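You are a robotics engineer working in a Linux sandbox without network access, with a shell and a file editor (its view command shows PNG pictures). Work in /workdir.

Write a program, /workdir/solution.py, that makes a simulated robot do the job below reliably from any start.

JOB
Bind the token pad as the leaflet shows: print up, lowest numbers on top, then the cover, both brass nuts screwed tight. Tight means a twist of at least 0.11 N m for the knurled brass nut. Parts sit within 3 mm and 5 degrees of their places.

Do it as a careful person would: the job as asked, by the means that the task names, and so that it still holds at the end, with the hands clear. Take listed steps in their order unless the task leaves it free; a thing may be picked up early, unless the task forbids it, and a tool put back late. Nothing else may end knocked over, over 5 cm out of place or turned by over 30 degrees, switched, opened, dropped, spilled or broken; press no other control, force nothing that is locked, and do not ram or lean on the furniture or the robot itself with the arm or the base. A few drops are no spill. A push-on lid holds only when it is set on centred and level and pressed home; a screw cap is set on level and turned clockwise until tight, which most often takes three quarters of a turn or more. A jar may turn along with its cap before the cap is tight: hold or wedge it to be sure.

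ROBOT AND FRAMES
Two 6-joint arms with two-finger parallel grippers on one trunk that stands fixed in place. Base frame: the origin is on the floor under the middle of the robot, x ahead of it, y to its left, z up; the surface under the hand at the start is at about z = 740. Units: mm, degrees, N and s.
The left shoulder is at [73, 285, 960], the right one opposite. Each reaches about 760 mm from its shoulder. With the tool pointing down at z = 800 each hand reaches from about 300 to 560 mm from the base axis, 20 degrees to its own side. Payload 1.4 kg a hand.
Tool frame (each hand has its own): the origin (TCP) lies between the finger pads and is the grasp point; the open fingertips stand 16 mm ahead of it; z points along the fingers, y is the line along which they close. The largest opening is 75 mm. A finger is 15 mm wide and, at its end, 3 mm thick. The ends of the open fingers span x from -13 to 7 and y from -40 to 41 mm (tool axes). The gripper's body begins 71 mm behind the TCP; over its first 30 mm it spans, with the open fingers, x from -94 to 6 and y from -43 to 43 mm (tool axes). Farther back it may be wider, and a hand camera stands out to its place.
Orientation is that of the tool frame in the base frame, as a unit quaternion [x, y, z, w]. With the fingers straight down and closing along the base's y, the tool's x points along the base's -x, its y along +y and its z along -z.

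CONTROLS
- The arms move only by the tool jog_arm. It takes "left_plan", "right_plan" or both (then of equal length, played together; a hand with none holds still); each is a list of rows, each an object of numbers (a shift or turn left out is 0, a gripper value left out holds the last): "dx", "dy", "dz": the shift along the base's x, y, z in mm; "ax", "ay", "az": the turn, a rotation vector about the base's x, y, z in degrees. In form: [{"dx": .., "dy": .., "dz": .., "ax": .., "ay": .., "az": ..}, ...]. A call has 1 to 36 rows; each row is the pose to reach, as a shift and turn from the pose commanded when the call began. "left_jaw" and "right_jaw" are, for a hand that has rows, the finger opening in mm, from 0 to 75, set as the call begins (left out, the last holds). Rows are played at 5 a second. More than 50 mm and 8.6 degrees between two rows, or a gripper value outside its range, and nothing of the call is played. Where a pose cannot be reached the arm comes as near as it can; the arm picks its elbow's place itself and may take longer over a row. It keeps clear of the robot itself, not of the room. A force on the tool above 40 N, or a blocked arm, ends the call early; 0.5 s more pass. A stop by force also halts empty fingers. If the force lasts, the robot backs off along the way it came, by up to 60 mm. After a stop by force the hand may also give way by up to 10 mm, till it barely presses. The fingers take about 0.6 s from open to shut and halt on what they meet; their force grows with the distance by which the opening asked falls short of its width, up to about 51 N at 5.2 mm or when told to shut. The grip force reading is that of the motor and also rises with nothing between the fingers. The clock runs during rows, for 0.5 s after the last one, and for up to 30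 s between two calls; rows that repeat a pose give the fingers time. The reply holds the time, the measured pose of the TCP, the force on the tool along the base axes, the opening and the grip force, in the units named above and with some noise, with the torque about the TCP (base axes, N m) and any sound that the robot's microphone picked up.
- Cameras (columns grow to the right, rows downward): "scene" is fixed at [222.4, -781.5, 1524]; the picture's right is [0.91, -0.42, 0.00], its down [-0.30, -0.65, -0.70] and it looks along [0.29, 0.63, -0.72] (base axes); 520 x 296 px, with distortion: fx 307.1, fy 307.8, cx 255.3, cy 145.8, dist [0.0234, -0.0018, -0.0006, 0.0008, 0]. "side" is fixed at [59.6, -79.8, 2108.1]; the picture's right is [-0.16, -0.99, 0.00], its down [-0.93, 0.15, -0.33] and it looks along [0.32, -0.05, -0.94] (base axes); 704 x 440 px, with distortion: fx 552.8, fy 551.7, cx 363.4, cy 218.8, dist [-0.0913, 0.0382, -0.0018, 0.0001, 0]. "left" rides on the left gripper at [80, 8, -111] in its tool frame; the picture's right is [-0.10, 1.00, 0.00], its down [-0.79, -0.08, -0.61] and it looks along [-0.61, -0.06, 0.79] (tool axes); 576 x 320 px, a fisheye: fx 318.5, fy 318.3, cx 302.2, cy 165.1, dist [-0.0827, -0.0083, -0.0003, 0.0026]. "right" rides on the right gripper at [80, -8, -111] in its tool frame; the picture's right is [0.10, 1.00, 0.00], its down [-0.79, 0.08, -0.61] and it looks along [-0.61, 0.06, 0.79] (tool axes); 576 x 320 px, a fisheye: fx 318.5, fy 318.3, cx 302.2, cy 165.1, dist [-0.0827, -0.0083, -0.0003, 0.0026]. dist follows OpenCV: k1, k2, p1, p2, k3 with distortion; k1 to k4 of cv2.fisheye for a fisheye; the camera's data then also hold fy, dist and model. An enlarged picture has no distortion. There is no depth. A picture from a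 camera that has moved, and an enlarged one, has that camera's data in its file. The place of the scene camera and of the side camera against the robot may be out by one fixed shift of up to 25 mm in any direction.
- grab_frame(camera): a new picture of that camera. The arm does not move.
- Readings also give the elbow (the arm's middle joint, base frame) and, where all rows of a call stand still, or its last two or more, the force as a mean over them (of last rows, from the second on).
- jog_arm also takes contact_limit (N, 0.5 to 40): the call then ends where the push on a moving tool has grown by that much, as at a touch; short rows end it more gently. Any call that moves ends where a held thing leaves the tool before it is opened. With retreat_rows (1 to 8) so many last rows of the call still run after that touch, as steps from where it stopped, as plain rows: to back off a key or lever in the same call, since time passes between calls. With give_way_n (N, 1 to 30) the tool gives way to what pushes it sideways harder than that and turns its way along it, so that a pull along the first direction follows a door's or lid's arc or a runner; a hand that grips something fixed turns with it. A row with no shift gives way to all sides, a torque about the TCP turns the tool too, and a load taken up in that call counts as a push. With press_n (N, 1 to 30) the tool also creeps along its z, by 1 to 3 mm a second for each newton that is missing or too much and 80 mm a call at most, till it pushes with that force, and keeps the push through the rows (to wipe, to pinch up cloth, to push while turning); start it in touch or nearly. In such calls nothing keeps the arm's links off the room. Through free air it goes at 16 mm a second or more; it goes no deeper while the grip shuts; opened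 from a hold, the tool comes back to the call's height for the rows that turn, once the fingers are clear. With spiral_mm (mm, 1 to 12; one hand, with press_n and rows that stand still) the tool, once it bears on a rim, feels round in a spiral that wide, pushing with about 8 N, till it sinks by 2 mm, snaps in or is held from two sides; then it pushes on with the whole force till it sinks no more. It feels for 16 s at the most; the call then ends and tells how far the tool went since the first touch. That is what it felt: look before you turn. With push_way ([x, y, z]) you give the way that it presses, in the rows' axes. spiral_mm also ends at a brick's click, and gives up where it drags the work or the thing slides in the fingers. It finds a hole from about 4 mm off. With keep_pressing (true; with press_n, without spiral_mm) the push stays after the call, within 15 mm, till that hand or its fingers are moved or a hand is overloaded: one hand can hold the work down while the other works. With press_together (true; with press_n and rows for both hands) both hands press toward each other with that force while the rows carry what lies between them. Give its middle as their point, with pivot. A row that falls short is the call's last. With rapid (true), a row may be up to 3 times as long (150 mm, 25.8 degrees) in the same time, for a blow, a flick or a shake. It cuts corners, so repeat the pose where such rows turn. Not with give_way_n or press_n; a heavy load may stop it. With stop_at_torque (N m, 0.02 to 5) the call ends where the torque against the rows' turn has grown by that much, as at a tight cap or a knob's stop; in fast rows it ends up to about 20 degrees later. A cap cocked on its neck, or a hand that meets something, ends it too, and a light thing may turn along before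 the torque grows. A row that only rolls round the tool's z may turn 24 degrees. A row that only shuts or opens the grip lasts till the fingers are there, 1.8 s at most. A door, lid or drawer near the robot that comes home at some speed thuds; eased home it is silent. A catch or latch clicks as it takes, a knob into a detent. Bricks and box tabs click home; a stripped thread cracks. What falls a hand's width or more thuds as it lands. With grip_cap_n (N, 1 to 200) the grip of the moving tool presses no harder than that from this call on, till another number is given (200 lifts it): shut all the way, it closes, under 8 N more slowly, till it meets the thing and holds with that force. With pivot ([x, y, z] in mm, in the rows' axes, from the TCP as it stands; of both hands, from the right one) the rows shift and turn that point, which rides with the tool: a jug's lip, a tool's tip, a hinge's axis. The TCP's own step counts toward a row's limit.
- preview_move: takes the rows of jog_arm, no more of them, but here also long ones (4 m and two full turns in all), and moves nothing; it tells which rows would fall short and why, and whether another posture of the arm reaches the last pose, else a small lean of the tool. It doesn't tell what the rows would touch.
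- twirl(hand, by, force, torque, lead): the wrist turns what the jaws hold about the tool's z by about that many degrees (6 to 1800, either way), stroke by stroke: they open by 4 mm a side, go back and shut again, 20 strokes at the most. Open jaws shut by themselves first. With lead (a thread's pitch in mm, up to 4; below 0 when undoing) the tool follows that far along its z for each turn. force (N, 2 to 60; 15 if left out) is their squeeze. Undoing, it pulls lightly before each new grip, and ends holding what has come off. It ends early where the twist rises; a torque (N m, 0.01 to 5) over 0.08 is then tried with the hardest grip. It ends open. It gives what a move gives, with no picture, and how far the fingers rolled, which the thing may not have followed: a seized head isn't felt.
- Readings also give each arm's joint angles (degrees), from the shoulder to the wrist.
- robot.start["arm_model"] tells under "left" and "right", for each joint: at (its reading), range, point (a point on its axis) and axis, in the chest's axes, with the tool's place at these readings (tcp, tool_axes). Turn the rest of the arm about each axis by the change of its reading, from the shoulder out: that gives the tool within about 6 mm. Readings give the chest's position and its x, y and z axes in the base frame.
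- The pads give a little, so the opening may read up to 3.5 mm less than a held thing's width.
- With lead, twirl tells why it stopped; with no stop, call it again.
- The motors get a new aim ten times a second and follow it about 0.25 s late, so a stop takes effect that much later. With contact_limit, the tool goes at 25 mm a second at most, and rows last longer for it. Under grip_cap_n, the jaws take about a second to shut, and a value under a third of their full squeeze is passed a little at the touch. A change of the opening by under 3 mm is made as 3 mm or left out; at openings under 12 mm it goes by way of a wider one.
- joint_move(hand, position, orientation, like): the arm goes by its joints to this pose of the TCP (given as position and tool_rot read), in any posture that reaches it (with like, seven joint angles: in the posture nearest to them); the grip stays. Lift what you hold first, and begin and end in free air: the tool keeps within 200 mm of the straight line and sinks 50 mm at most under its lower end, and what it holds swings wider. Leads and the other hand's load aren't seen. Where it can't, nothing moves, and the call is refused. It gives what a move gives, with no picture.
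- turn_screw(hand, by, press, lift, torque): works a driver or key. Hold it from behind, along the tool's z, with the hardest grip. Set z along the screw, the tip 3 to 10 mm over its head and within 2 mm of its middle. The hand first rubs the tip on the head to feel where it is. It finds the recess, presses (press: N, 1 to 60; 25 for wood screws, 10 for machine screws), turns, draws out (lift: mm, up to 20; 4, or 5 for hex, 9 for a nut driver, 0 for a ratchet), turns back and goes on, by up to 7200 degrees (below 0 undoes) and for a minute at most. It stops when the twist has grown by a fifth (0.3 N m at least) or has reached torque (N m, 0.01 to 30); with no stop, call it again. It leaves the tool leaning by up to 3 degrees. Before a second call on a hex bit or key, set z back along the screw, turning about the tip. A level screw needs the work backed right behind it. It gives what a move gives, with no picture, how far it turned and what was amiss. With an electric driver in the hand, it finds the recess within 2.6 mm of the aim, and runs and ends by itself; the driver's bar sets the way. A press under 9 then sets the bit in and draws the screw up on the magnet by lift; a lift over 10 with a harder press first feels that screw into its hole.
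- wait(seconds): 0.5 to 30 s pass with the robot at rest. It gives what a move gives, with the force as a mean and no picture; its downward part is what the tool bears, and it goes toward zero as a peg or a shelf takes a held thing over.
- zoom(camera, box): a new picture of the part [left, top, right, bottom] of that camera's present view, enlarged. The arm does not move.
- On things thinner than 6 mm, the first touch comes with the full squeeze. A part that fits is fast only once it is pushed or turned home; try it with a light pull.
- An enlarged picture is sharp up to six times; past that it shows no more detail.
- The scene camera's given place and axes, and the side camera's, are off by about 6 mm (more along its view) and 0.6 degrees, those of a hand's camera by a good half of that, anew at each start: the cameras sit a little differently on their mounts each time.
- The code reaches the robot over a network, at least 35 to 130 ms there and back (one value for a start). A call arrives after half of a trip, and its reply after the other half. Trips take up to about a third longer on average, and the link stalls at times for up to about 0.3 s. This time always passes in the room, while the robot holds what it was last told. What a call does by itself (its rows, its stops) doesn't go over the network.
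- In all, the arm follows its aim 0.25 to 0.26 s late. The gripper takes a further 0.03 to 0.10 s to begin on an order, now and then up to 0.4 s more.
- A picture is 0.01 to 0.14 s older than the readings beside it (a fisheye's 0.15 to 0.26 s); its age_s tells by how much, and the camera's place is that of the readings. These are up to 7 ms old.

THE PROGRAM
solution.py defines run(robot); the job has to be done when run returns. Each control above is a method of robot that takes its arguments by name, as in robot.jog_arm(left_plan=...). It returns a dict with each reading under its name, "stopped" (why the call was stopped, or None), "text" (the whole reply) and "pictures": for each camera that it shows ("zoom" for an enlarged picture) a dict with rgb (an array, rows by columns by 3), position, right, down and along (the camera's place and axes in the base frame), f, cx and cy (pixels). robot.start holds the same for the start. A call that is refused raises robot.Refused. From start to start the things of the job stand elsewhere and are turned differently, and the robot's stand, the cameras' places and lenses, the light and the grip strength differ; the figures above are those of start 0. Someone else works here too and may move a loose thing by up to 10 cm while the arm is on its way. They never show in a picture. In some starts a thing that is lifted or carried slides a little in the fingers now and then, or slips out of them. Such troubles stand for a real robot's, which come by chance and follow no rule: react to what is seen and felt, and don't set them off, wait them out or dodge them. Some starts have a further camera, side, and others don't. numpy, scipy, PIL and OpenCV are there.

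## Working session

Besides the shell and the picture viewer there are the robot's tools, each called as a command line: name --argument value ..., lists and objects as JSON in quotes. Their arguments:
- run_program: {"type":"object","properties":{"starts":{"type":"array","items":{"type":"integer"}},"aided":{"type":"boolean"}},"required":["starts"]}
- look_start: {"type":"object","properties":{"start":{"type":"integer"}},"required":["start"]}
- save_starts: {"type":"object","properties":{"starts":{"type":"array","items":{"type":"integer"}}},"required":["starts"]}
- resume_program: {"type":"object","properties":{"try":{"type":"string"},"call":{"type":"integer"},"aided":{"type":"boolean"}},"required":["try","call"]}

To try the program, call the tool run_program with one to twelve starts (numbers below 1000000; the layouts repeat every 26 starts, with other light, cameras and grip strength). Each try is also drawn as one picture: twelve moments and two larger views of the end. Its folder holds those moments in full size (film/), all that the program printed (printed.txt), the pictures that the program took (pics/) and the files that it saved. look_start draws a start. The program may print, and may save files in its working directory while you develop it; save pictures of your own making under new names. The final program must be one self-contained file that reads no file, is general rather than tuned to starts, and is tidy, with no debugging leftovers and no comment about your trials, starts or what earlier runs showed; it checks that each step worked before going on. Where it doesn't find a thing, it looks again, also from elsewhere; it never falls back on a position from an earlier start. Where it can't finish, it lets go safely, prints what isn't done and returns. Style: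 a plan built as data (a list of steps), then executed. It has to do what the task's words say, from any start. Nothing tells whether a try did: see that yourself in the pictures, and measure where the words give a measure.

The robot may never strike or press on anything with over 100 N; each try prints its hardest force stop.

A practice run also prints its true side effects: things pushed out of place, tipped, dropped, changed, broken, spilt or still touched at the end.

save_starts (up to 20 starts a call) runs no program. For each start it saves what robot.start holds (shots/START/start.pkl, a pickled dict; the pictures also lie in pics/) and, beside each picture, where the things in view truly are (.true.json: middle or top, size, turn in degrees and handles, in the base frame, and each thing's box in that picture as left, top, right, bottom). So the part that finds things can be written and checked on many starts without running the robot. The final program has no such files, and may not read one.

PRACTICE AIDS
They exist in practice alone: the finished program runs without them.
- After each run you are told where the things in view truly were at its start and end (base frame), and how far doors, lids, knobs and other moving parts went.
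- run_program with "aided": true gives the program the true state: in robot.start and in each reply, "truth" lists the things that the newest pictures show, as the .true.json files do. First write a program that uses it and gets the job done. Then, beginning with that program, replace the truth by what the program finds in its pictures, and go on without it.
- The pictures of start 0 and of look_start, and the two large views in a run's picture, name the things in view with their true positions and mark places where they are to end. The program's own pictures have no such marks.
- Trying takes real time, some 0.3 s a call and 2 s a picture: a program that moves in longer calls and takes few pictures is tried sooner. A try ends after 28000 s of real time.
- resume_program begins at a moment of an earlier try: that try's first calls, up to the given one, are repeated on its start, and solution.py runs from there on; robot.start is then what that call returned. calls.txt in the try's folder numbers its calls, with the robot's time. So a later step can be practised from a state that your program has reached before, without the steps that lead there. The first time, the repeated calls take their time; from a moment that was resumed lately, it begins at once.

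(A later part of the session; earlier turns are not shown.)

```bash
cd /workdir && cat mk.sh && wc -l src/*.py && cat src/a_geom.py src/b_cam.py src/d_robot.py
```

```text
#!/bin/sh
cat src/[a-w]_*.py "$@" dev/harness.py > solution.py
python3 -m pyflakes solution.py 2>/dev/null | grep -v -E "LOG|imported but|redefinition"; python3 -c "import ast;ast.parse(open('solution.py').read())"
  166 src/a_geom.py
   44 src/b_cam.py
  352 src/c_vision.py
  338 src/d_robot.py
  170 src/e_bench.py
  110 src/f_plan.py
  190 src/g_work.py
   97 src/h_stack.py
  168 src/i_nuts.py
   44 src/j_main.py
 1679 total
import collections
import copy
import itertools

import cv2
import numpy as np
from scipy.spatial import ConvexHull, cKDTree
from scipy.spatial.transform import Rotation

UP = np.array([0.0, 0.0, 1.0])
HANDS = ("left", "right")


# ---------------------------------------------------------------- geometry

def turn(axis, degrees):
    """Rotation matrix about an axis."""
    axis = np.asarray(axis, float)
    return Rotation.from_rotvec(axis / np.linalg.norm(axis) * np.radians(degrees)).as_matrix()


def rotvec(rot):
    return np.degrees(Rotation.from_matrix(rot).as_rotvec())


def from_rotvec(degrees):
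    return Rotation.from_rotvec(np.radians(degrees)).as_matrix()


def pose(position=(0, 0, 0), rot=None):
    out = np.eye(4)
    out[:3, 3] = position
    if rot is not None:
        out[:3, :3] = rot
    return out


def flat_pose(x, y, z, yaw):
    return pose((x, y, z), turn(UP, yaw))


def inverse(frame):
    return pose(-frame[:3, :3].T @ frame[:3, 3], frame[:3, :3].T)


def apply(frame, points):
    """Points moved by a pose, or by each of a stack of poses."""
    origin = frame[:3, 3] if frame.ndim == 2 else frame[..., None, :3, 3]
    return np.asarray(points, float) @ frame[..., :3, :3].swapaxes(-1, -2) + origin


def shifted(frame, shift):
    out = frame.copy()
    out[..., :3, 3] += shift
    return out


def yaw_of(frame):
    return np.degrees(np.arctan2(frame[1, 0], frame[0, 0]))


def tilt_of(frame):
    return np.degrees(np.arccos(np.clip(frame[2, 2], -1, 1)))


def wrap(degrees):
    return (degrees + 180) % 360 - 180


def unit(vector):
    return vector / (np.linalg.norm(vector, axis=-1, keepdims=True) + 1e-12)


def heading(degrees):
    return np.array([np.cos(np.radians(degrees)), np.sin(np.radians(degrees)), 0.0])


def between(start, end, share):
    """The pose that share of the way from one pose to another."""
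    rot = from_rotvec(share * rotvec(end[:3, :3] @ start[:3, :3].T)) @ start[:3, :3]
    return pose(start[:3, 3] + share * (end[:3, 3] - start[:3, 3]), rot)


def difference(frame, other):
    """Shift and turn from the other pose to this one."""
    return np.concatenate([frame[:3, 3] - other[:3, 3], rotvec(frame[:3, :3] @ other[:3, :3].T)])


def distance(frame, other):
    return np.linalg.norm(frame[..., :3, 3] - other[..., :3, 3], axis=-1)


def pointing(position, yaw, pitch=0.0):
    """A tool pose with level jaws, the fingers leaning from straight down toward the heading yaw."""
    rot = np.column_stack([-heading(yaw), heading(yaw + 90), -UP])
    return pose(position, rot @ turn((0, 1, 0), -pitch))


def levelled(frame, height):
    return flat_pose(*frame[:2, 3], height, yaw_of(frame))


def ring(count):
    angles = np.arange(count) * 2 * np.pi / count
    return np.column_stack([np.cos(angles), np.sin(angles), np.zeros(count)])


def outside(hulls, points):
    """About how far each point lies outside the nearest of some convex bodies."""
    planes = [ConvexHull(hull).equations for hull in hulls]
    return np.min([(points @ faces[:, :3].T + faces[:, 3]).max(-1) for faces in planes], 0)


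# -------------------------------------------------------------- kinematics

class Kinematics:
    """Closed-form model of one arm. A posture is (azimuth, upper arm's pitch, forearm's pitch,
    wrist's pitch, side swing, roll) in degrees, with the pitches counted from straight up."""

    def __init__(self, model, chest):
        points, axes = np.array(model["point"]) + chest, np.array(model["axis"])
        wrist = points[5] + axes[5] * ((points[6] - points[5]) @ axes[5])
        self.base = np.array([*points[0, :2], points[1, 2]])
        self.shoulder = np.linalg.norm(points[1] - self.base)
        self.upper = np.linalg.norm(points[3] - points[1])
        self.fore = np.linalg.norm(points[4] - points[3])
        self.link = np.linalg.norm(wrist - points[4])
        self.wrist = np.array(model["tool_axes"]) @ (wrist - chest - model["tcp"])

    def joints(self, posture):
        """Shoulder, elbow, forearm's end and wrist."""
        out = heading(posture[0])
        points = [self.base + self.shoulder * out]
        for length, pitch in zip((self.upper, self.fore, self.link), np.radians(posture[1:4])):
            points.append(points[-1] + length * (np.sin(pitch) * out + np.cos(pitch) * UP))
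        return np.array(points)

    def forward(self, posture):
        rot = Rotation.from_euler("ZYX", [posture[0], posture[3], posture[4]], degrees=True).as_matrix()
        rot = rot @ turn(UP, posture[5])
        return pose(self.joints(posture)[-1] - rot @ self.wrist, rot)

    def solve(self, frames):
        """Postures for a stack of tool poses; out of reach, the elbow comes out bent backward."""
        rot = frames[..., :3, :3]
        wrist = frames[..., :3, 3] + rot @ self.wrist - self.base
        azimuth = np.arctan2(wrist[..., 1], wrist[..., 0])
        c, s = np.cos(azimuth)[..., None], np.sin(azimuth)[..., None]
        outward, sideways = c * rot[..., 0, :] + s * rot[..., 1, :], c * rot[..., 1, :] - s * rot[..., 0, :]
        pitch = np.arctan2(outward[..., 2], rot[..., 2, 2]) % (2 * np.pi)
        swing = -np.arcsin(np.clip(sideways[..., 2], -1, 1))
        roll = np.arctan2(sideways[..., 0], sideways[..., 1])
        r = np.hypot(wrist[..., 0], wrist[..., 1]) - self.shoulder - self.link * np.sin(pitch)
        h = wrist[..., 2] - self.link * np.cos(pitch)
        cosine = (r * r + h * h - self.upper ** 2 - self.fore ** 2) / (2 * self.upper * self.fore)
        bend = np.arccos(np.clip(cosine, -1, 1))
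        upper = np.arctan2(r, h) - np.arctan2(self.fore * np.sin(bend), self.upper + self.fore * np.cos(bend))
        bend = bend - 3.5 * np.maximum(cosine - 1, 0)
        return np.degrees(np.stack([azimuth, upper, upper + bend, pitch, swing, roll], -1))

    @staticmethod
    def margin(posture):
        """How many degrees a posture keeps from its limits."""
        azimuth, upper, fore, pitch, swing, roll = np.moveaxis(posture, -1, 0)
        return np.min([(fore - upper - 12) / 2, 135 - fore + upper, 100 - abs(azimuth), upper + 35,
                       84 - abs(pitch - fore - 13.75), 70 - abs(swing), 112 - abs(roll)], axis=0)


# ----------------------------------------------------------------- cameras

class View:
    """One picture with its camera."""

    def __init__(self, picture):
        self.rgb = np.asarray(picture["rgb"], np.float32)[..., :3]
        axes = np.column_stack([picture["right"], picture["down"], picture["along"]])
        self.pose = pose(picture["position"], Rotation.from_matrix(axes).as_matrix())
        self.focal = np.array([picture["f"], picture.get("fy", picture["f"])], float)
        self.centre = np.array([picture["cx"], picture["cy"]], float)
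        self.model, self.dist = picture.get("model"), picture.get("dist")

    def project(self, points):
        """Pixels of base-frame points; far outside the picture for those that it can't show."""
        local = (np.asarray(points, float) - self.pose[:3, 3]) @ self.pose[:3, :3]
        flat = local[..., :2] / np.maximum(local[..., 2:], 1e-3)
        r2 = (flat ** 2).sum(-1, keepdims=True)
        if self.model == "fisheye":
            angle = np.arctan(np.sqrt(r2))
            bent = angle * (1 + sum(k * angle ** (2 * i + 2) for i, k in enumerate(self.dist)))
            flat = np.where(r2 < 4, flat * bent / np.sqrt(r2 + 1e-12), 99)
        elif self.model == "radial":
            k1, k2, p1, p2, k3 = self.dist
            x, y = flat[..., :1], flat[..., 1:]
            bent = flat * (1 + k1 * r2 + k2 * r2 ** 2 + k3 * r2 ** 3) + np.concatenate(
                [2 * p1 * x * y + p2 * (r2 + 2 * x * x), p1 * (r2 + 2 * y * y) + 2 * p2 * x * y], -1)
            flat = np.where(r2 < 2, bent, 99)
        return np.clip(flat * self.focal + self.centre, -2e4, 2e4)

    def ray(self, pixel):
        """The direction in which a pixel of an enlarged picture looks."""
        return unit(self.pose[:3, :3] @ np.append((pixel - self.centre) / self.focal, 1))

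    def shows(self, pixels, border=0):
        height, width = self.rgb.shape[:2]
        return ((pixels >= border) & (pixels <= [width - 1 - border, height - 1 - border])).all(-1)


def sample(image, pixels):
    """Bilinear values of an image at a 2-D array of pixels."""
    return cv2.remap(image, pixels.astype(np.float32), None, cv2.INTER_LINEAR, borderMode=cv2.BORDER_REPLICATE)


# ------------------------------------------------------------- calibration

class Trouble(Exception):
    """A step didn't go as planned."""


class Calibration:
    """Kalman filter over the errors of both arms' readings and the places of the slabs that they see."""

    # joint offsets, the sag of four joints, shift and tilt of the arm's foot, turn of the camera
    SPREAD = [0.7, 1.2, 1.0, 3.0, 1.5, 3.0] + [1.0, 1.0, 3.0, 1.0] + [10, 4, 3] + [0.8, 0.4] + [0.3, 0.3, 0.3]
    NOISE = np.array([1.0, 1.0, 0.6, 0.2, 0.2, 0.25])

    def __init__(self):
        size = len(self.SPREAD)
        self.slots = {hand: size * i + np.arange(size) for i, hand in enumerate(HANDS)}
        self.slots.update({name: 2 * size + 3 * i + np.arange(3) for i, name in enumerate(THICKNESS)})
        self.covariance = np.diag(np.square(self.SPREAD * 2 + [0.0] * 3 * len(THICKNESS)))
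        self.state = np.zeros(len(self.covariance))
        self.placed = set()

    def observe(self, arm, view, name, fit, level):
        """Takes in a slab seen lying level with its top at that height; one that has moved starts anew."""
        in_tool = inverse(arm.truly(view.posture)) @ fit.frame
        noise = 4 * fit.covariance + np.diag(self.NOISE ** 2)
        own, place = self.slots[arm.hand], self.slots[name]
        used = np.concatenate([own, place])

        def misfit(values):
            seen = arm.truly(view.posture, values[:-3]) @ in_tool
            return difference(seen, flat_pose(*values[-3:-1], level, values[-1]))

        for anew in ([False, True] if name in self.placed else [True]):
            state, covariance = self.state.copy(), self.covariance.copy()
            if anew:
                state[place] = *fit.frame[:2, 3], yaw_of(fit.frame)
                covariance[place] = covariance[:, place] = 0
                covariance[place, place] = 300.0 ** 2
            estimate, slopes = state, np.zeros((6, len(state)))
            for _ in range(3):
                error = misfit(estimate[used])
                slopes[:, used] = np.transpose([misfit(estimate[used] + step) - error
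                                                for step in 0.01 * np.eye(len(used))]) / 0.01
                error = error + slopes @ (state - estimate)
                weight = np.linalg.inv(slopes @ covariance @ slopes.T + noise)
                gain = covariance @ slopes.T @ weight
                estimate = state - gain @ error
            debug('cal', arm.hand, name, anew, error, round(error @ weight @ error, 1))
            if error @ weight @ error < 22:
                self.state, self.covariance = estimate, covariance - gain @ slopes @ covariance
                self.covariance = (self.covariance + self.covariance.T) / 2
                self.placed.add(name)
                return


# -------------------------------------------------------------------- arms

OPEN = 75.0
SAFE = TABLE + POST_TOP + 17
STAND_FRONT = 152.0
FINGERTIP = np.array([5.5, 1.65, 14.2])
CAMERA_HULL = np.array([(x, y, z) for x, z in ((98, -108), (68, -92), (0, -150), (90, -140)) for y in (-28, 28)], float)


def approach(start, end, count):
    """Rows that wait at one pose, go evenly to the other and wait there."""
    return [between(start, end, i / count) for i in range(count + 1)] + [end]


class Link:
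    """The robot and its latest readings."""

    def __init__(self, robot):
        self.robot, self.readings, self.still = robot, robot.start, False

    def call(self, control, **arguments):
        try:
            reply = getattr(self.robot, control)(**arguments)
        except self.robot.Refused as refusal:
            raise Trouble(f"{control} was refused: {refusal}") from None
        if "left_position" in reply:
            self.readings, self.still = reply, False
        return reply


class Arm:
    """One arm with its camera. Poses are true ones, as far as the calibration knows them."""

    def __init__(self, link, hand, calibration):
        start = link.robot.start
        self.link, self.hand, self.calibration = link, hand, calibration
        self.side = 1 if hand == "left" else -1
        self.kinematics = Kinematics(start["arm_model"][hand], np.array(start["chest position"]))
        self.lens = View(start["pictures"][hand])
        self.lens.pose = inverse(self.read_pose()) @ self.lens.pose
        self.mount_shift, self.cast = np.zeros(3), None
        self.carry(None)

    def carry(self, name, held=None):
        """Notes what the hand holds, and its frame in the tool's."""
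        self.part, self.held = name, held
        self.floor = TABLE + 34 if name == "board" else SAFE
        self.load = np.zeros((0, 3)) if name is None else apply(held, body_of(name))

    def has_hold(self):
        expected = 2 * NUT_RADIUS if self.part == "nut" else WIDTH
        return -5 < self.reading("width") - expected < 9 and self.reading("grip_force") > 4

    def reading(self, name):
        return np.array(self.link.readings[f"{self.hand}_{name}"], float)

    def read_pose(self):
        return pose(self.reading("position"), Rotation.from_quat(self.reading("tool_rot")).as_matrix())

    def posture(self):
        return self.kinematics.solve(self.read_pose())

    def errors(self):
        return self.calibration.state[self.calibration.slots[self.hand]]

    @staticmethod
    def bends(posture, errors):
        bends = errors[:6] + np.sin(np.radians(posture)) * np.pad(errors[6:10], 1)
        bends[..., 1:4] = np.cumsum(bends[..., 1:4], -1)
        return bends

    def foot(self, errors):
        base = self.kinematics.base
        return pose(base + errors[10:13], from_rotvec([*errors[13:15], 0])) @ pose(-base)

    def truly(self, posture, errors=None):
        """Where the tool is while the motors read this posture."""
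        errors = self.errors() if errors is None else errors
        tool = self.kinematics.forward(posture + self.bends(posture, errors))
        return self.foot(errors) @ tool @ pose(rot=from_rotvec(errors[15:]))

    def posture_for(self, frames):
        """What the motors read while the tool is at these poses."""
        errors = self.errors()
        true = self.kinematics.solve(inverse(self.foot(errors)) @ frames @ pose(rot=from_rotvec(-errors[15:])))
        return true - self.bends(true - self.bends(true, errors), errors)

    def as_read(self, frame):
        """The pose that the readings give while the tool is at this one."""
        posture = self.posture_for(frame)
        return shifted(self.kinematics.forward(posture), frame[:3, 3] - self.truly(posture)[:3, 3])

    def margin(self, frames):
        """How well the arm keeps from its limits at these poses, and the camera from the robot's stand."""
        camera = apply(frames, CAMERA_HULL)
        room = (camera[..., 0] - STAND_FRONT + 0.6 * np.maximum(camera[..., 2] - 820, 0)).min(-1)
        return np.minimum(self.kinematics.margin(self.posture_for(frames)), room / 2)

    def tool(self):
        return self.truly(self.posture())

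    def eye(self):
        return apply(self.tool(), self.lens.pose[:3, 3] + self.mount_shift)

    def azimuth(self, point):
        offset = np.asarray(point)[:2] - self.kinematics.base[:2]
        return np.degrees(np.arctan2(offset[1], offset[0]))

    def radial(self, azimuth, radius, height, pitch):
        """A tool pose in the arm's own plane; azimuths count toward the other arm."""
        yaw = -self.side * azimuth
        return pointing((self.kinematics.base + radius * heading(yaw)) * [1, 1, 0] + height * UP, yaw, pitch)

    def raised(self, frames, extra=0.0):
        """The poses, lifted till the hand and its load are above all that stands on the table."""
        points = np.vstack([*gripper_hulls(OPEN), CAMERA_HULL, self.load])
        lowest = apply(frames, points)[..., 2].min(-1)
        return shifted(frames, np.maximum(self.floor + extra - lowest, 0)[..., None] * UP)

    # ---- motion

    def play(self, frames, jaw=None, **options):
        """Goes through the poses, a row each; what the tool trails its command by is made up for."""
        path = [self.tool()]
        for frame in frames:
            last, step = path[-1], difference(frame, path[-1])
            count = int(max(np.linalg.norm(step[:3]) / 46, np.linalg.norm(step[3:]) / 8)) + 1
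            path += [between(last, frame, (i + 1) / count) for i in range(count)]
        if jaw is not None:
            options[f"{self.hand}_jaw"] = float(jaw)
        for first in range(1, len(path), 36):
            start = self.read_pose()
            rows = [dict(zip(("dx", "dy", "dz", "ax", "ay", "az"), difference(self.as_read(frame), start).round(3).tolist()))
                    for frame in path[first:first + 36]]
            reply = self.link.call("jog_arm", **{f"{self.hand}_plan": rows}, **options)
            if "out of reach" in reply["text"]:
                debug('SHORT', [l for l in reply["text"].splitlines() if "out of reach" in l])
            if self.part and not self.has_hold():
                raise Trouble(f"the {self.part} slipped from the {self.hand} hand")
            if reply["stopped"]:
                debug('STOPPED', reply["stopped"])
                return reply["stopped"]
        return None

    def straight(self, target, step=15.0, **options):
        start = self.tool()
        change = difference(target, start)
        count = int(min(np.ceil(max(np.linalg.norm(change[:3]) / step, np.linalg.norm(change[3:]) / 5, 1)), 34))
        return self.play([between(start, target, (i + 1) / count) for i in range(count)] + [target], **options)

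    def reach(self, target, step, tolerance):
        """Goes straight to a pose, and adds what the joints' friction has swallowed."""
        for _ in range(3):
            self.straight(target, step)
            if distance(self.tool(), target) < tolerance:
                return

    def jaws(self, opening, **options):
        """Sets the fingers and waits for them; gives the opening that they reached."""
        self.play([self.tool()] * 6, opening, **options)
        return float(self.reading("width"))

    def backed_off(self, target, lift):
        """A pose from which every joint comes to the target from its usual side, taking up its play."""
        return self.truly(self.posture_for(shifted(target, lift * UP)) + [2.0, 0, 0, 0, 1.8, 1.8])

    def rise(self):
        target = self.raised(self.tool(), 4)
        if target[2, 3] > self.tool()[2, 3] + 8:
            if self.margin(target) < -3:
                target = shifted(target, -15 * heading(self.azimuth(target[:3, 3])))
            self.straight(target)

    def travel(self, target):
        """Goes by the joints to a pose, above all that stands on the table."""
        if self.margin(target) < -2:
            raise Trouble(f"the {self.hand} hand can't reach that far")
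        near = self.backed_off(target, 18 if self.margin(shifted(target, 18 * UP)) > 2 else 0)
        for _ in range(4):
            self.rise()
            start, end = self.posture(), self.posture_for(near)
            path = np.array([self.truly(start + share * (end - start)) for share in np.linspace(0, 1, 161)])
            path = self.raised(path, -4)
            rows = np.cumsum([0] + [max(np.linalg.norm(step[:3]) / 40, np.linalg.norm(step[3:]) / 7)
                                    for step in map(difference, path[1:], path)])
            shares = np.linspace(0, 1, int(1.3 * rows[-1]) + 3)[1:]
            eased = shares - 0.3 * np.sin(2 * np.pi * shares) / (2 * np.pi)
            frames = [*path[np.searchsorted(rows, eased * rows[-1]).clip(0, 160)], *approach(near, target, 4)]
            stopped = self.play(frames)
            miss = difference(self.tool(), target)
            if not stopped and np.linalg.norm(miss[:3]) < 12 and np.linalg.norm(miss[3:]) < 3 and miss[2] > -5:
                return
            debug('travel miss', miss)
        raise Trouble(f"the {self.hand} hand doesn't get to where it should")

    def settle(self, target, points, tolerance, tries=10):
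        """Comes down to a pose again and again, till these points of the tool frame are near enough.
        The joints stick and slip, so each time they start well back and arrive from the same side."""
        swing = True
        for attempt in range(tries):
            tool = self.tool()
            aim = target if swing else shifted(tool, 0.7 * (apply(target, points) - apply(tool, points)).mean(0))
            above, aside = shifted(aim, 26 * UP), self.backed_off(aim, 26)
            frames = [between(tool, above, 0.4), between(tool, above, 0.8), above]
            if swing:
                frames += [aside, *approach(aside, shifted(aim, 8 * UP), 3), above]
            self.play(frames + approach(above, aim, 7))
            miss = apply(self.tool(), points) - apply(target, points)
            debug('settle', swing, miss.ravel())
            allowed = tolerance * (1 + attempt / tries)
            if np.linalg.norm(miss[:, :2], axis=1).max() < allowed and abs(miss[:, 2].mean()) < 1.0 + allowed:
                return
            overshot = -miss.mean(0) @ heading(self.posture()[0] + 90)
            turned = difference(self.tool(), target)[3:]
            swing = overshot > 0.7 * allowed or abs(turned[2]) > 0.7 * allowed or np.linalg.norm(turned) > 0.9

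    # ---- the camera

    def hold_still(self):
        for _ in range(4):
            if self.link.still:
                return
            before = self.read_pose()
            self.link.call("wait", seconds=0.5)
            self.link.still = distance(before, self.read_pose()) < 0.6

    def look(self, points=None, at_load=False):
        """An enlarged picture of these points, or else a wide one."""
        self.hold_still()
        tool, middle, half = self.tool(), np.zeros(2), 0.95
        if points is not None:
            local = apply(inverse(tool @ shifted(self.lens.pose, self.mount_shift)), points)
            flat = np.clip(local[:, :2] / np.maximum(local[:, 2:], 20), -1.3, 1.3)
            middle = (flat.min(0) + flat.max(0)) / 2
            middle[1] = np.clip(middle[1], -0.52, 0.5)
            half = np.clip(abs(flat - middle).max() + 0.03, 0.1, half)
        ends = self.lens.project(apply(self.lens.pose, [[*(middle + [side * half, 0]), 1] for side in (-1, 1)]))
        height, width = self.lens.rgb.shape[:2]
        left = int(np.clip(ends[0, 0], 0, width - 50))
        right = int(np.clip(ends[1, 0], left + 48, width - 1))
        row = int(np.clip(ends[:, 1].mean(), 11, height - 12))
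        view = View(self.link.call("zoom", camera=self.hand, box=[left, row - 10, right, row + 10])["pictures"]["zoom"])
        view.posture, view.in_tool = self.posture(), inverse(self.read_pose()) @ view.pose
        hulls = gripper_hulls(float(self.reading("width"))) + ([self.load] if len(self.load) and not at_load else [])
        self.cast = read_colours(self.place(view), self.cast, [apply(tool, hull) for hull in hulls]).cast
        debug_view(self, view, hulls)
        return view

    def place(self, view):
        """Gives a view its pose by the present calibration."""
        view.pose = self.truly(view.posture) @ shifted(view.in_tool, self.mount_shift)
        return view

    def sight_fingertips(self):
        """How far the camera sits from its given place, by where the open fingertips show; None if unclear."""
        tips = np.array([(FINGERTIP + [0, self.reading("width") / 2, 0]) * [1, side, 1] for side in (-1, 1)])
        tool = self.tool()
        view = self.look(apply(tool, tips * [1, 1.7, 1]))
        pixels = [fingertip(view, tool @ pose(tip)) for tip in tips]
        if any(pixel is None for pixel in pixels):
            return None
        rays = np.array([view.ray(pixel) for pixel in pixels]) @ tool[:3, :3]
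        across = np.eye(3) - rays[:, :, None] * rays[:, None]
        eye, misfit = np.linalg.lstsq(np.vstack(across), (across @ tips[:, :, None]).ravel(), rcond=None)[:2]
        debug('tips', self.hand, eye - view.in_tool[:3, 3], misfit)
        return eye - view.in_tool[:3, 3] if misfit[0] < 0.6 else None

    def calibrate_camera(self):
        shifts = []
        for azimuth, radius in itertools.product((25, 40, 10, 32), (330, 380, 290)):
            self.travel(self.radial(azimuth, radius, 900, 0))
            shift = self.sight_fingertips()
            if shift is None:
                continue
            agreeing = [other for other in shifts if np.linalg.norm(other - shift) < 0.8]
            shifts.append(shift)
            self.mount_shift = np.mean(agreeing + [shift], 0) if agreeing else np.median(shifts, 0)
            if agreeing:
                return
        if not shifts:
            raise Trouble(f"the {self.hand} camera doesn't make out its fingertips")
```

```bash
cd /workdir && cat src/e_bench.py src/f_plan.py
```

```text
# ----------------------------------------------------------- the workplace

WADS = ("blue", "green", "yellow", "pink")
REST = np.array([112.0, 40.0, 14.0])
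LOOKOUTS = ((0, 250, 985, 2), (55, 260, 985, 3), (45, 340, 1000, 22), (15, 340, 1000, 22), (-20, 330, 1000, 22))


def top_points(length, width):
    return table_grid((0, 0), (1, 1), 1 / 12, 0)[:, ::3].reshape(-1, 3) * [length / 2, width / 2, 1]


class Bench:
    """Both arms, and what is known of the things on the table."""

    def __init__(self, robot):
        self.link, self.calibration = Link(robot), Calibration()
        self.arms = [Arm(self.link, hand, self.calibration) for hand in HANDS]
        self.slabs, self.nuts, self.rests = {}, [], []
        self.stack = ["board"]

    def level(self, name):
        """The height at which a part's top is expected."""
        if name == "nut":
            return TABLE + NUT_HEIGHT
        if name in self.stack:
            return TABLE + sum(THICKNESS[below] for below in self.stack[:self.stack.index(name) + 1])
        raised = name == "cover" and (name not in self.slabs or self.slabs[name][2, 3] > TABLE + 10)
        return TABLE + THICKNESS[name] + raised * REST[2]

    def pad(self, above=0.0):
        """The frame of the pad's top, or one that much higher."""
        return levelled(self.slabs[self.stack[-1]], self.level(self.stack[-1]) + above)

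    def heads(self, pad=None):
        """Where the posts end."""
        return apply(levelled(self.pad() if pad is None else pad, TABLE + POST_TOP), HOLES)

    def on_posts(self, frame):
        """Whether a slab at this frame has the posts in its holes."""
        if self.stack[-1] not in self.slabs:
            return False
        return np.linalg.norm((apply(frame, HOLES) - self.heads())[:, :2], axis=1).max() < 12

    def note(self, name, frame):
        if name == "nut":
            self.nuts = [other for other in self.nuts if distance(other, frame) > 21] + [frame]
            return
        self.slabs[name] = frame
        if name == "cover" and name not in self.stack and abs(frame[2, 3] - TABLE - REST[2] - THICKNESS[name]) < 5:
            self.rests = [other for other in self.rests if distance(other, frame) > 21] + [frame]

    def forget(self, name, frame):
        self.slabs.pop(name, None)
        self.nuts = [other for other in self.nuts if name != "nut" or distance(other, frame) > 21]

    def obstacles(self, name, frame):
        """Points on all that stands on the table, but for the part that lies at this frame."""
        points = [apply(other, top_points(LENGTH, WIDTH)) for kind, other in self.slabs.items() if kind != name]
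        points += [apply(other, nut_points()) for other in self.nuts if name != "nut" or distance(other, frame) > 21]
        points += [apply(rest, top_points(*REST[:2])) - THICKNESS["cover"] * UP for rest in self.rests
                   if name != "cover" or distance(rest, frame) > 21]
        if name != "board" and self.stack[-1] in self.slabs:
            points += [self.heads() - drop * UP for drop in np.arange(0, POST_TOP, 5)]
        return np.vstack([np.zeros((0, 3)), *points])

    def park(self, arm):
        parked = arm.radial(*LOOKOUTS[-1])
        if distance(arm.tool(), parked) > 30:
            arm.travel(parked)

    def go(self, arm, target):
        """Travels there, with the other arm out of the way."""
        self.park(next(other for other in self.arms if other is not arm))
        arm.travel(target)

    # ---- looking

    def measure(self, arm, name, guess):
        """A close look at a part that lies about there; its frame, or None."""
        frame = self.measure_nut(arm, guess) if name == "nut" else self.measure_slab(arm, name, guess)
        if frame is not None:
            self.forget(name, guess)
            self.note(name, frame)
        return frame

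    def measure_nut(self, arm, guess):
        guess = pose((*guess[:2, 3], self.level("nut")), guess[:3, :3])
        for _ in range(2):
            view = arm.look(apply(guess, nut_points(22)))
            frame = fit_round(view, guess, NUT_PROFILE, (30, 30, 0.05, 0.05, 0.05, 0.05))
            if frame is None or distance(frame, guess) < 12:
                break
            guess = frame
        return frame

    def measure_slab(self, arm, name, guess):
        for _ in range(2):
            view = arm.look(apply(guess, slab_corners(22, (0, 30 if name == "board" else 0))))
            places = search_slab(view, name, guess[2, 3], guess[:2, 3], (170, 170))
            if not places:
                return None
            guess = min((place for place, _ in places), key=lambda place: distance(place, guess))
            fit = fit_slab(view, name, guess, (60, 60, 30, 6, 6, 20), 48)
            frame, clarity = facing(view, name, fit.frame)
            fit = fit_slab(view, name, frame, (60, 60, 30, 6, 6, 20), 8)
            debug_fit(arm, view, name, fit, places[0][1], clarity)
            if fit.good and clarity > 0.25:
                in_camera = inverse(view.pose) @ fit.frame
                if name not in self.stack and self.on_posts(fit.frame):
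                    self.calibration.observe(arm, view, name, fit, self.pad(THICKNESS[name])[2, 3])
                elif name != "cover" or name in self.stack:
                    self.calibration.observe(arm, view, name, fit, self.level(name))
                return arm.place(view).pose @ in_camera
            if view.shows(view.project(apply(guess, slab_corners()))).all():
                break
        return None

    def scan(self, arm, names):
        """Looks for these parts in a wide picture from where the arm is; gives the frames found, by name."""
        view, found = arm.look(), {}
        for name in names:
            if name == "nut":
                guesses = search_nuts(arm.place(view))
                self.nuts = [nut for nut in self.nuts if all(distance(nut, guess) > 40 for guess in guesses)]
            else:
                guesses = [place for place, share in search_slab(arm.place(view), name, self.level(name)) if share > 0.5]
            for guess in guesses:
                if distance(guess, view.pose) < 620 and guess[0, 3] < 790 and (name == "nut" or name not in found):
                    frame = self.measure(arm, name, guess)
                    if frame is not None:
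                        found[name] = frame
        return found

    def survey(self):
        for arm in self.arms:
            self.park(arm)
        for arm in self.arms:
            arm.calibrate_camera()
            for lookout in LOOKOUTS:
                self.go(arm, arm.radial(*lookout))
                self.scan(arm, [*WADS, "board", "cover", "nut"])

    def overlooks(self, point):
        """Arms and poses from which that point shows well, best first."""
        for arm in sorted(self.arms, key=lambda arm: np.linalg.norm((point - arm.kinematics.base)[:2])):
            radius = np.linalg.norm((point - arm.kinematics.base)[:2])
            for swing, height in ((0, 900), (16, 960), (-16, 930)):
                tool = arm.radial(swing - arm.side * arm.azimuth(point), np.clip(radius - 70, 230, 470), height,
                                  np.clip((radius - 500) / 8, 0, 25))
                if radius < 800 and arm.margin(tool) > 0:
                    yield arm, tool

    def locate(self, name, hint):
        """A part's present frame: where it was seen last, or else wherever it is."""
        for arm, tool in itertools.islice(self.overlooks(hint[:3, 3]), 3) if hint is not None else ():
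            self.go(arm, tool)
            frame = self.measure(arm, name, hint)
            frame = self.scan(arm, [name]).get(name) if frame is None else frame
            if frame is not None:
                return frame
        if hint is not None:
            self.forget(name, hint)
        for arm, lookout in itertools.product(self.arms, LOOKOUTS):
            self.go(arm, arm.radial(*lookout))
            frame = self.scan(arm, [name]).get(name)
            if frame is not None:
                return frame
        raise Trouble(f"the {name} is nowhere to be seen")


# --------------------------------------------------------- choosing a grasp

Move = collections.namedtuple("Move", "arm grip end")
LIFT = 76.0
SPOTS = np.array([flat_pose(x, y, TABLE, yaw) for x in range(280, 541, 30) for y in range(-360, 361, 30)
                  for yaw in range(0, 360, 20)])


def grasp_pose(offset, yaw, pitch, depth):
    """The tool in a part's frame, with the fingertips that far along its x and that deep beside it."""
    tool = pointing((0, 0, 0), yaw, pitch)
    lowest = apply(tool, [(7, 0, 16), (-8, 0, 16)])[:, 2].min()
    contact = apply(tool, (7 * np.clip(pitch / 45, -1, 1), 0, 16))
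    return shifted(tool, [offset - contact[0], -contact[1], -depth - lowest])


def grasps(name, height, exact):
    """The ways to take a part with its top at that height, and how awkward each is.
    Exact ones hold it squarely and leave the camera a steep view, as the posts call for."""
    if name == "nut":
        depth = 8.5
        ways = itertools.product([0], range(0, 360, 20), [0], [0] if exact else (0, 15, 28, 38, 45))
    else:
        depth = 8.0 if name in WADS else 7.0 if TABLE + 10 < height < TABLE + 25 else 3.5
        ways = itertools.product(range(-20, 21, 20) if exact else range(-60, 61, 20), (0, 180),
                                 [0] if exact else (0, -14, 14, -27, 27),
                                 (-8, 0, 8, 16) if exact else (-10, 0, 10, 20, 30, 38, 45))
    ways = list(ways)
    return (np.array([grasp_pose(offset, yaw + skew, pitch, depth) for offset, yaw, skew, pitch in ways]),
            np.array([0.3 * abs(offset) + 0.6 * abs(pitch) + 2.5 * abs(skew) for offset, _, skew, pitch in ways]))


def efforts(arms, frames, grips, lift=LIFT):
    """By arm, frame and grip: how near to its limits the arm works there; infinite where it can't."""
    tools = frames[:, None] @ grips
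    margins = np.array([np.minimum(arm.margin(tools), arm.margin(shifted(tools, lift * UP)) + 4) for arm in arms])
    return np.where(margins > 4, 2.5 * np.maximum(20 - margins, 0), np.inf)


def clearance(tool, obstacles):
    """How far the open hand keeps from these points."""
    points = apply(inverse(tool), obstacles)
    return outside([*gripper_hulls(OPEN), CAMERA_HULL], points[np.linalg.norm(points, axis=1) < 230]).min(initial=99)


def free_spots(bench, name, frame):
    """Places on the table where there is room to lay the part down."""
    spots = shifted(SPOTS, (NUT_HEIGHT if name == "nut" else THICKNESS[name]) * UP)
    obstacles = bench.obstacles(name, frame)
    room = cKDTree(obstacles[:, :2]).query(
        apply(spots, [(x, 0, 0) for x in ([0] if name == "nut" else (-55, -28, 0, 28, 55))])[..., :2])[0].min(1)
    keep = room > 52
    if name != "board":
        keep &= np.linalg.norm(spots[:, None, :2, 3] - bench.heads()[:, :2], axis=2).min(1) > 110
    return spots[keep], 0.3 * np.maximum(80 - room[keep], 0)


def best_move(bench, name, frame, ends, costs, exact):
    """The handiest way to carry a part to one of these frames; None if there is none.
    The costs are those of the frames, for both arms or for each."""
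    grips, awkward = grasps(name, frame[2, 3], exact)
    obstacles = bench.obstacles(name, frame)
    posts = np.vstack([HOLES + rise * UP for rise in np.arange(5, POST_TOP, 5)])
    start = awkward + efforts(bench.arms, frame[None], grips)
    usable = [i for i in np.flatnonzero(np.isfinite(start).any((0, 1))) if clearance(frame @ grips[i], obstacles) > 2.5
              and (name != "board" or clearance(grips[i], posts) > 2.5)]
    usable = sorted(usable, key=lambda i: start[:, 0, i].min())[:40]
    if not usable or not len(ends):
        return None
    total = start[..., usable] + efforts(bench.arms, ends, grips[usable]) + costs[..., None]
    for index in np.argsort(total, axis=None)[:600]:
        hand, end, way = np.unravel_index(index, total.shape)
        grip = grips[usable[way]]
        if np.isfinite(total[hand, end, way]) and (exact or clearance(ends[end] @ grip, obstacles) > 5):
            debug('move', name, exact, HANDS[hand], round(total[hand, end, way]), 'grip', grip[:3, 3], round(yaw_of(grip) + 180), round(180 - tilt_of(grip)), 'to', ends[end][:3, 3], round(yaw_of(ends[end])))
            return Move(bench.arms[hand], grip, ends[end])
    return None


def next_move(bench, name, frame, goals, goal_costs):
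    """The move that takes a part to one of its goals, or else to a spot from where one move will;
    and whether it is the last."""
    move = best_move(bench, name, frame, goals, goal_costs, True)
    if move:
        return move, True
    spots, costs = free_spots(bench, name, frame)
    grips, awkward = grasps(name, TABLE, True)
    arrival = (efforts(bench.arms, goals, grips) + goal_costs[..., None]).min(1, keepdims=True)
    onward = (awkward + efforts(bench.arms, spots, grips) + arrival).min((0, 2))
    onward = np.minimum(onward, 300 + np.linalg.norm(spots[:, :2, 3] - [330, 0], axis=1))
    return best_move(bench, name, frame, spots, costs + onward + 0.05 * distance(spots, frame), False), False


def turning_costs(arms, heads):
    """By arm and post: how awkward it is to turn a nut there."""
    costs = []
    for arm in arms:
        frames = np.array([flat_pose(*head, arm.azimuth(head)) for head in heads])
        grips = np.array([pointing(14 * UP, yaw) for yaw in (-60, 0, 60)])
        costs.append(efforts([arm], frames, grips, 42)[0].max(1))
    return np.array(costs)


def site_costs(bench, sites):
    """How awkward it is to build the pad on a board that lies at each of these frames."""
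    grips, awkward = grasps("blue", TABLE, True)
    costs = (awkward + efforts(bench.arms, shifted(sites, 10 * UP), grips, 90)).min((0, 2))
    return costs + sum(turning_costs(bench.arms, apply(sites, [hole + 50 * UP])[:, 0]).min(0) for hole in HOLES)
```

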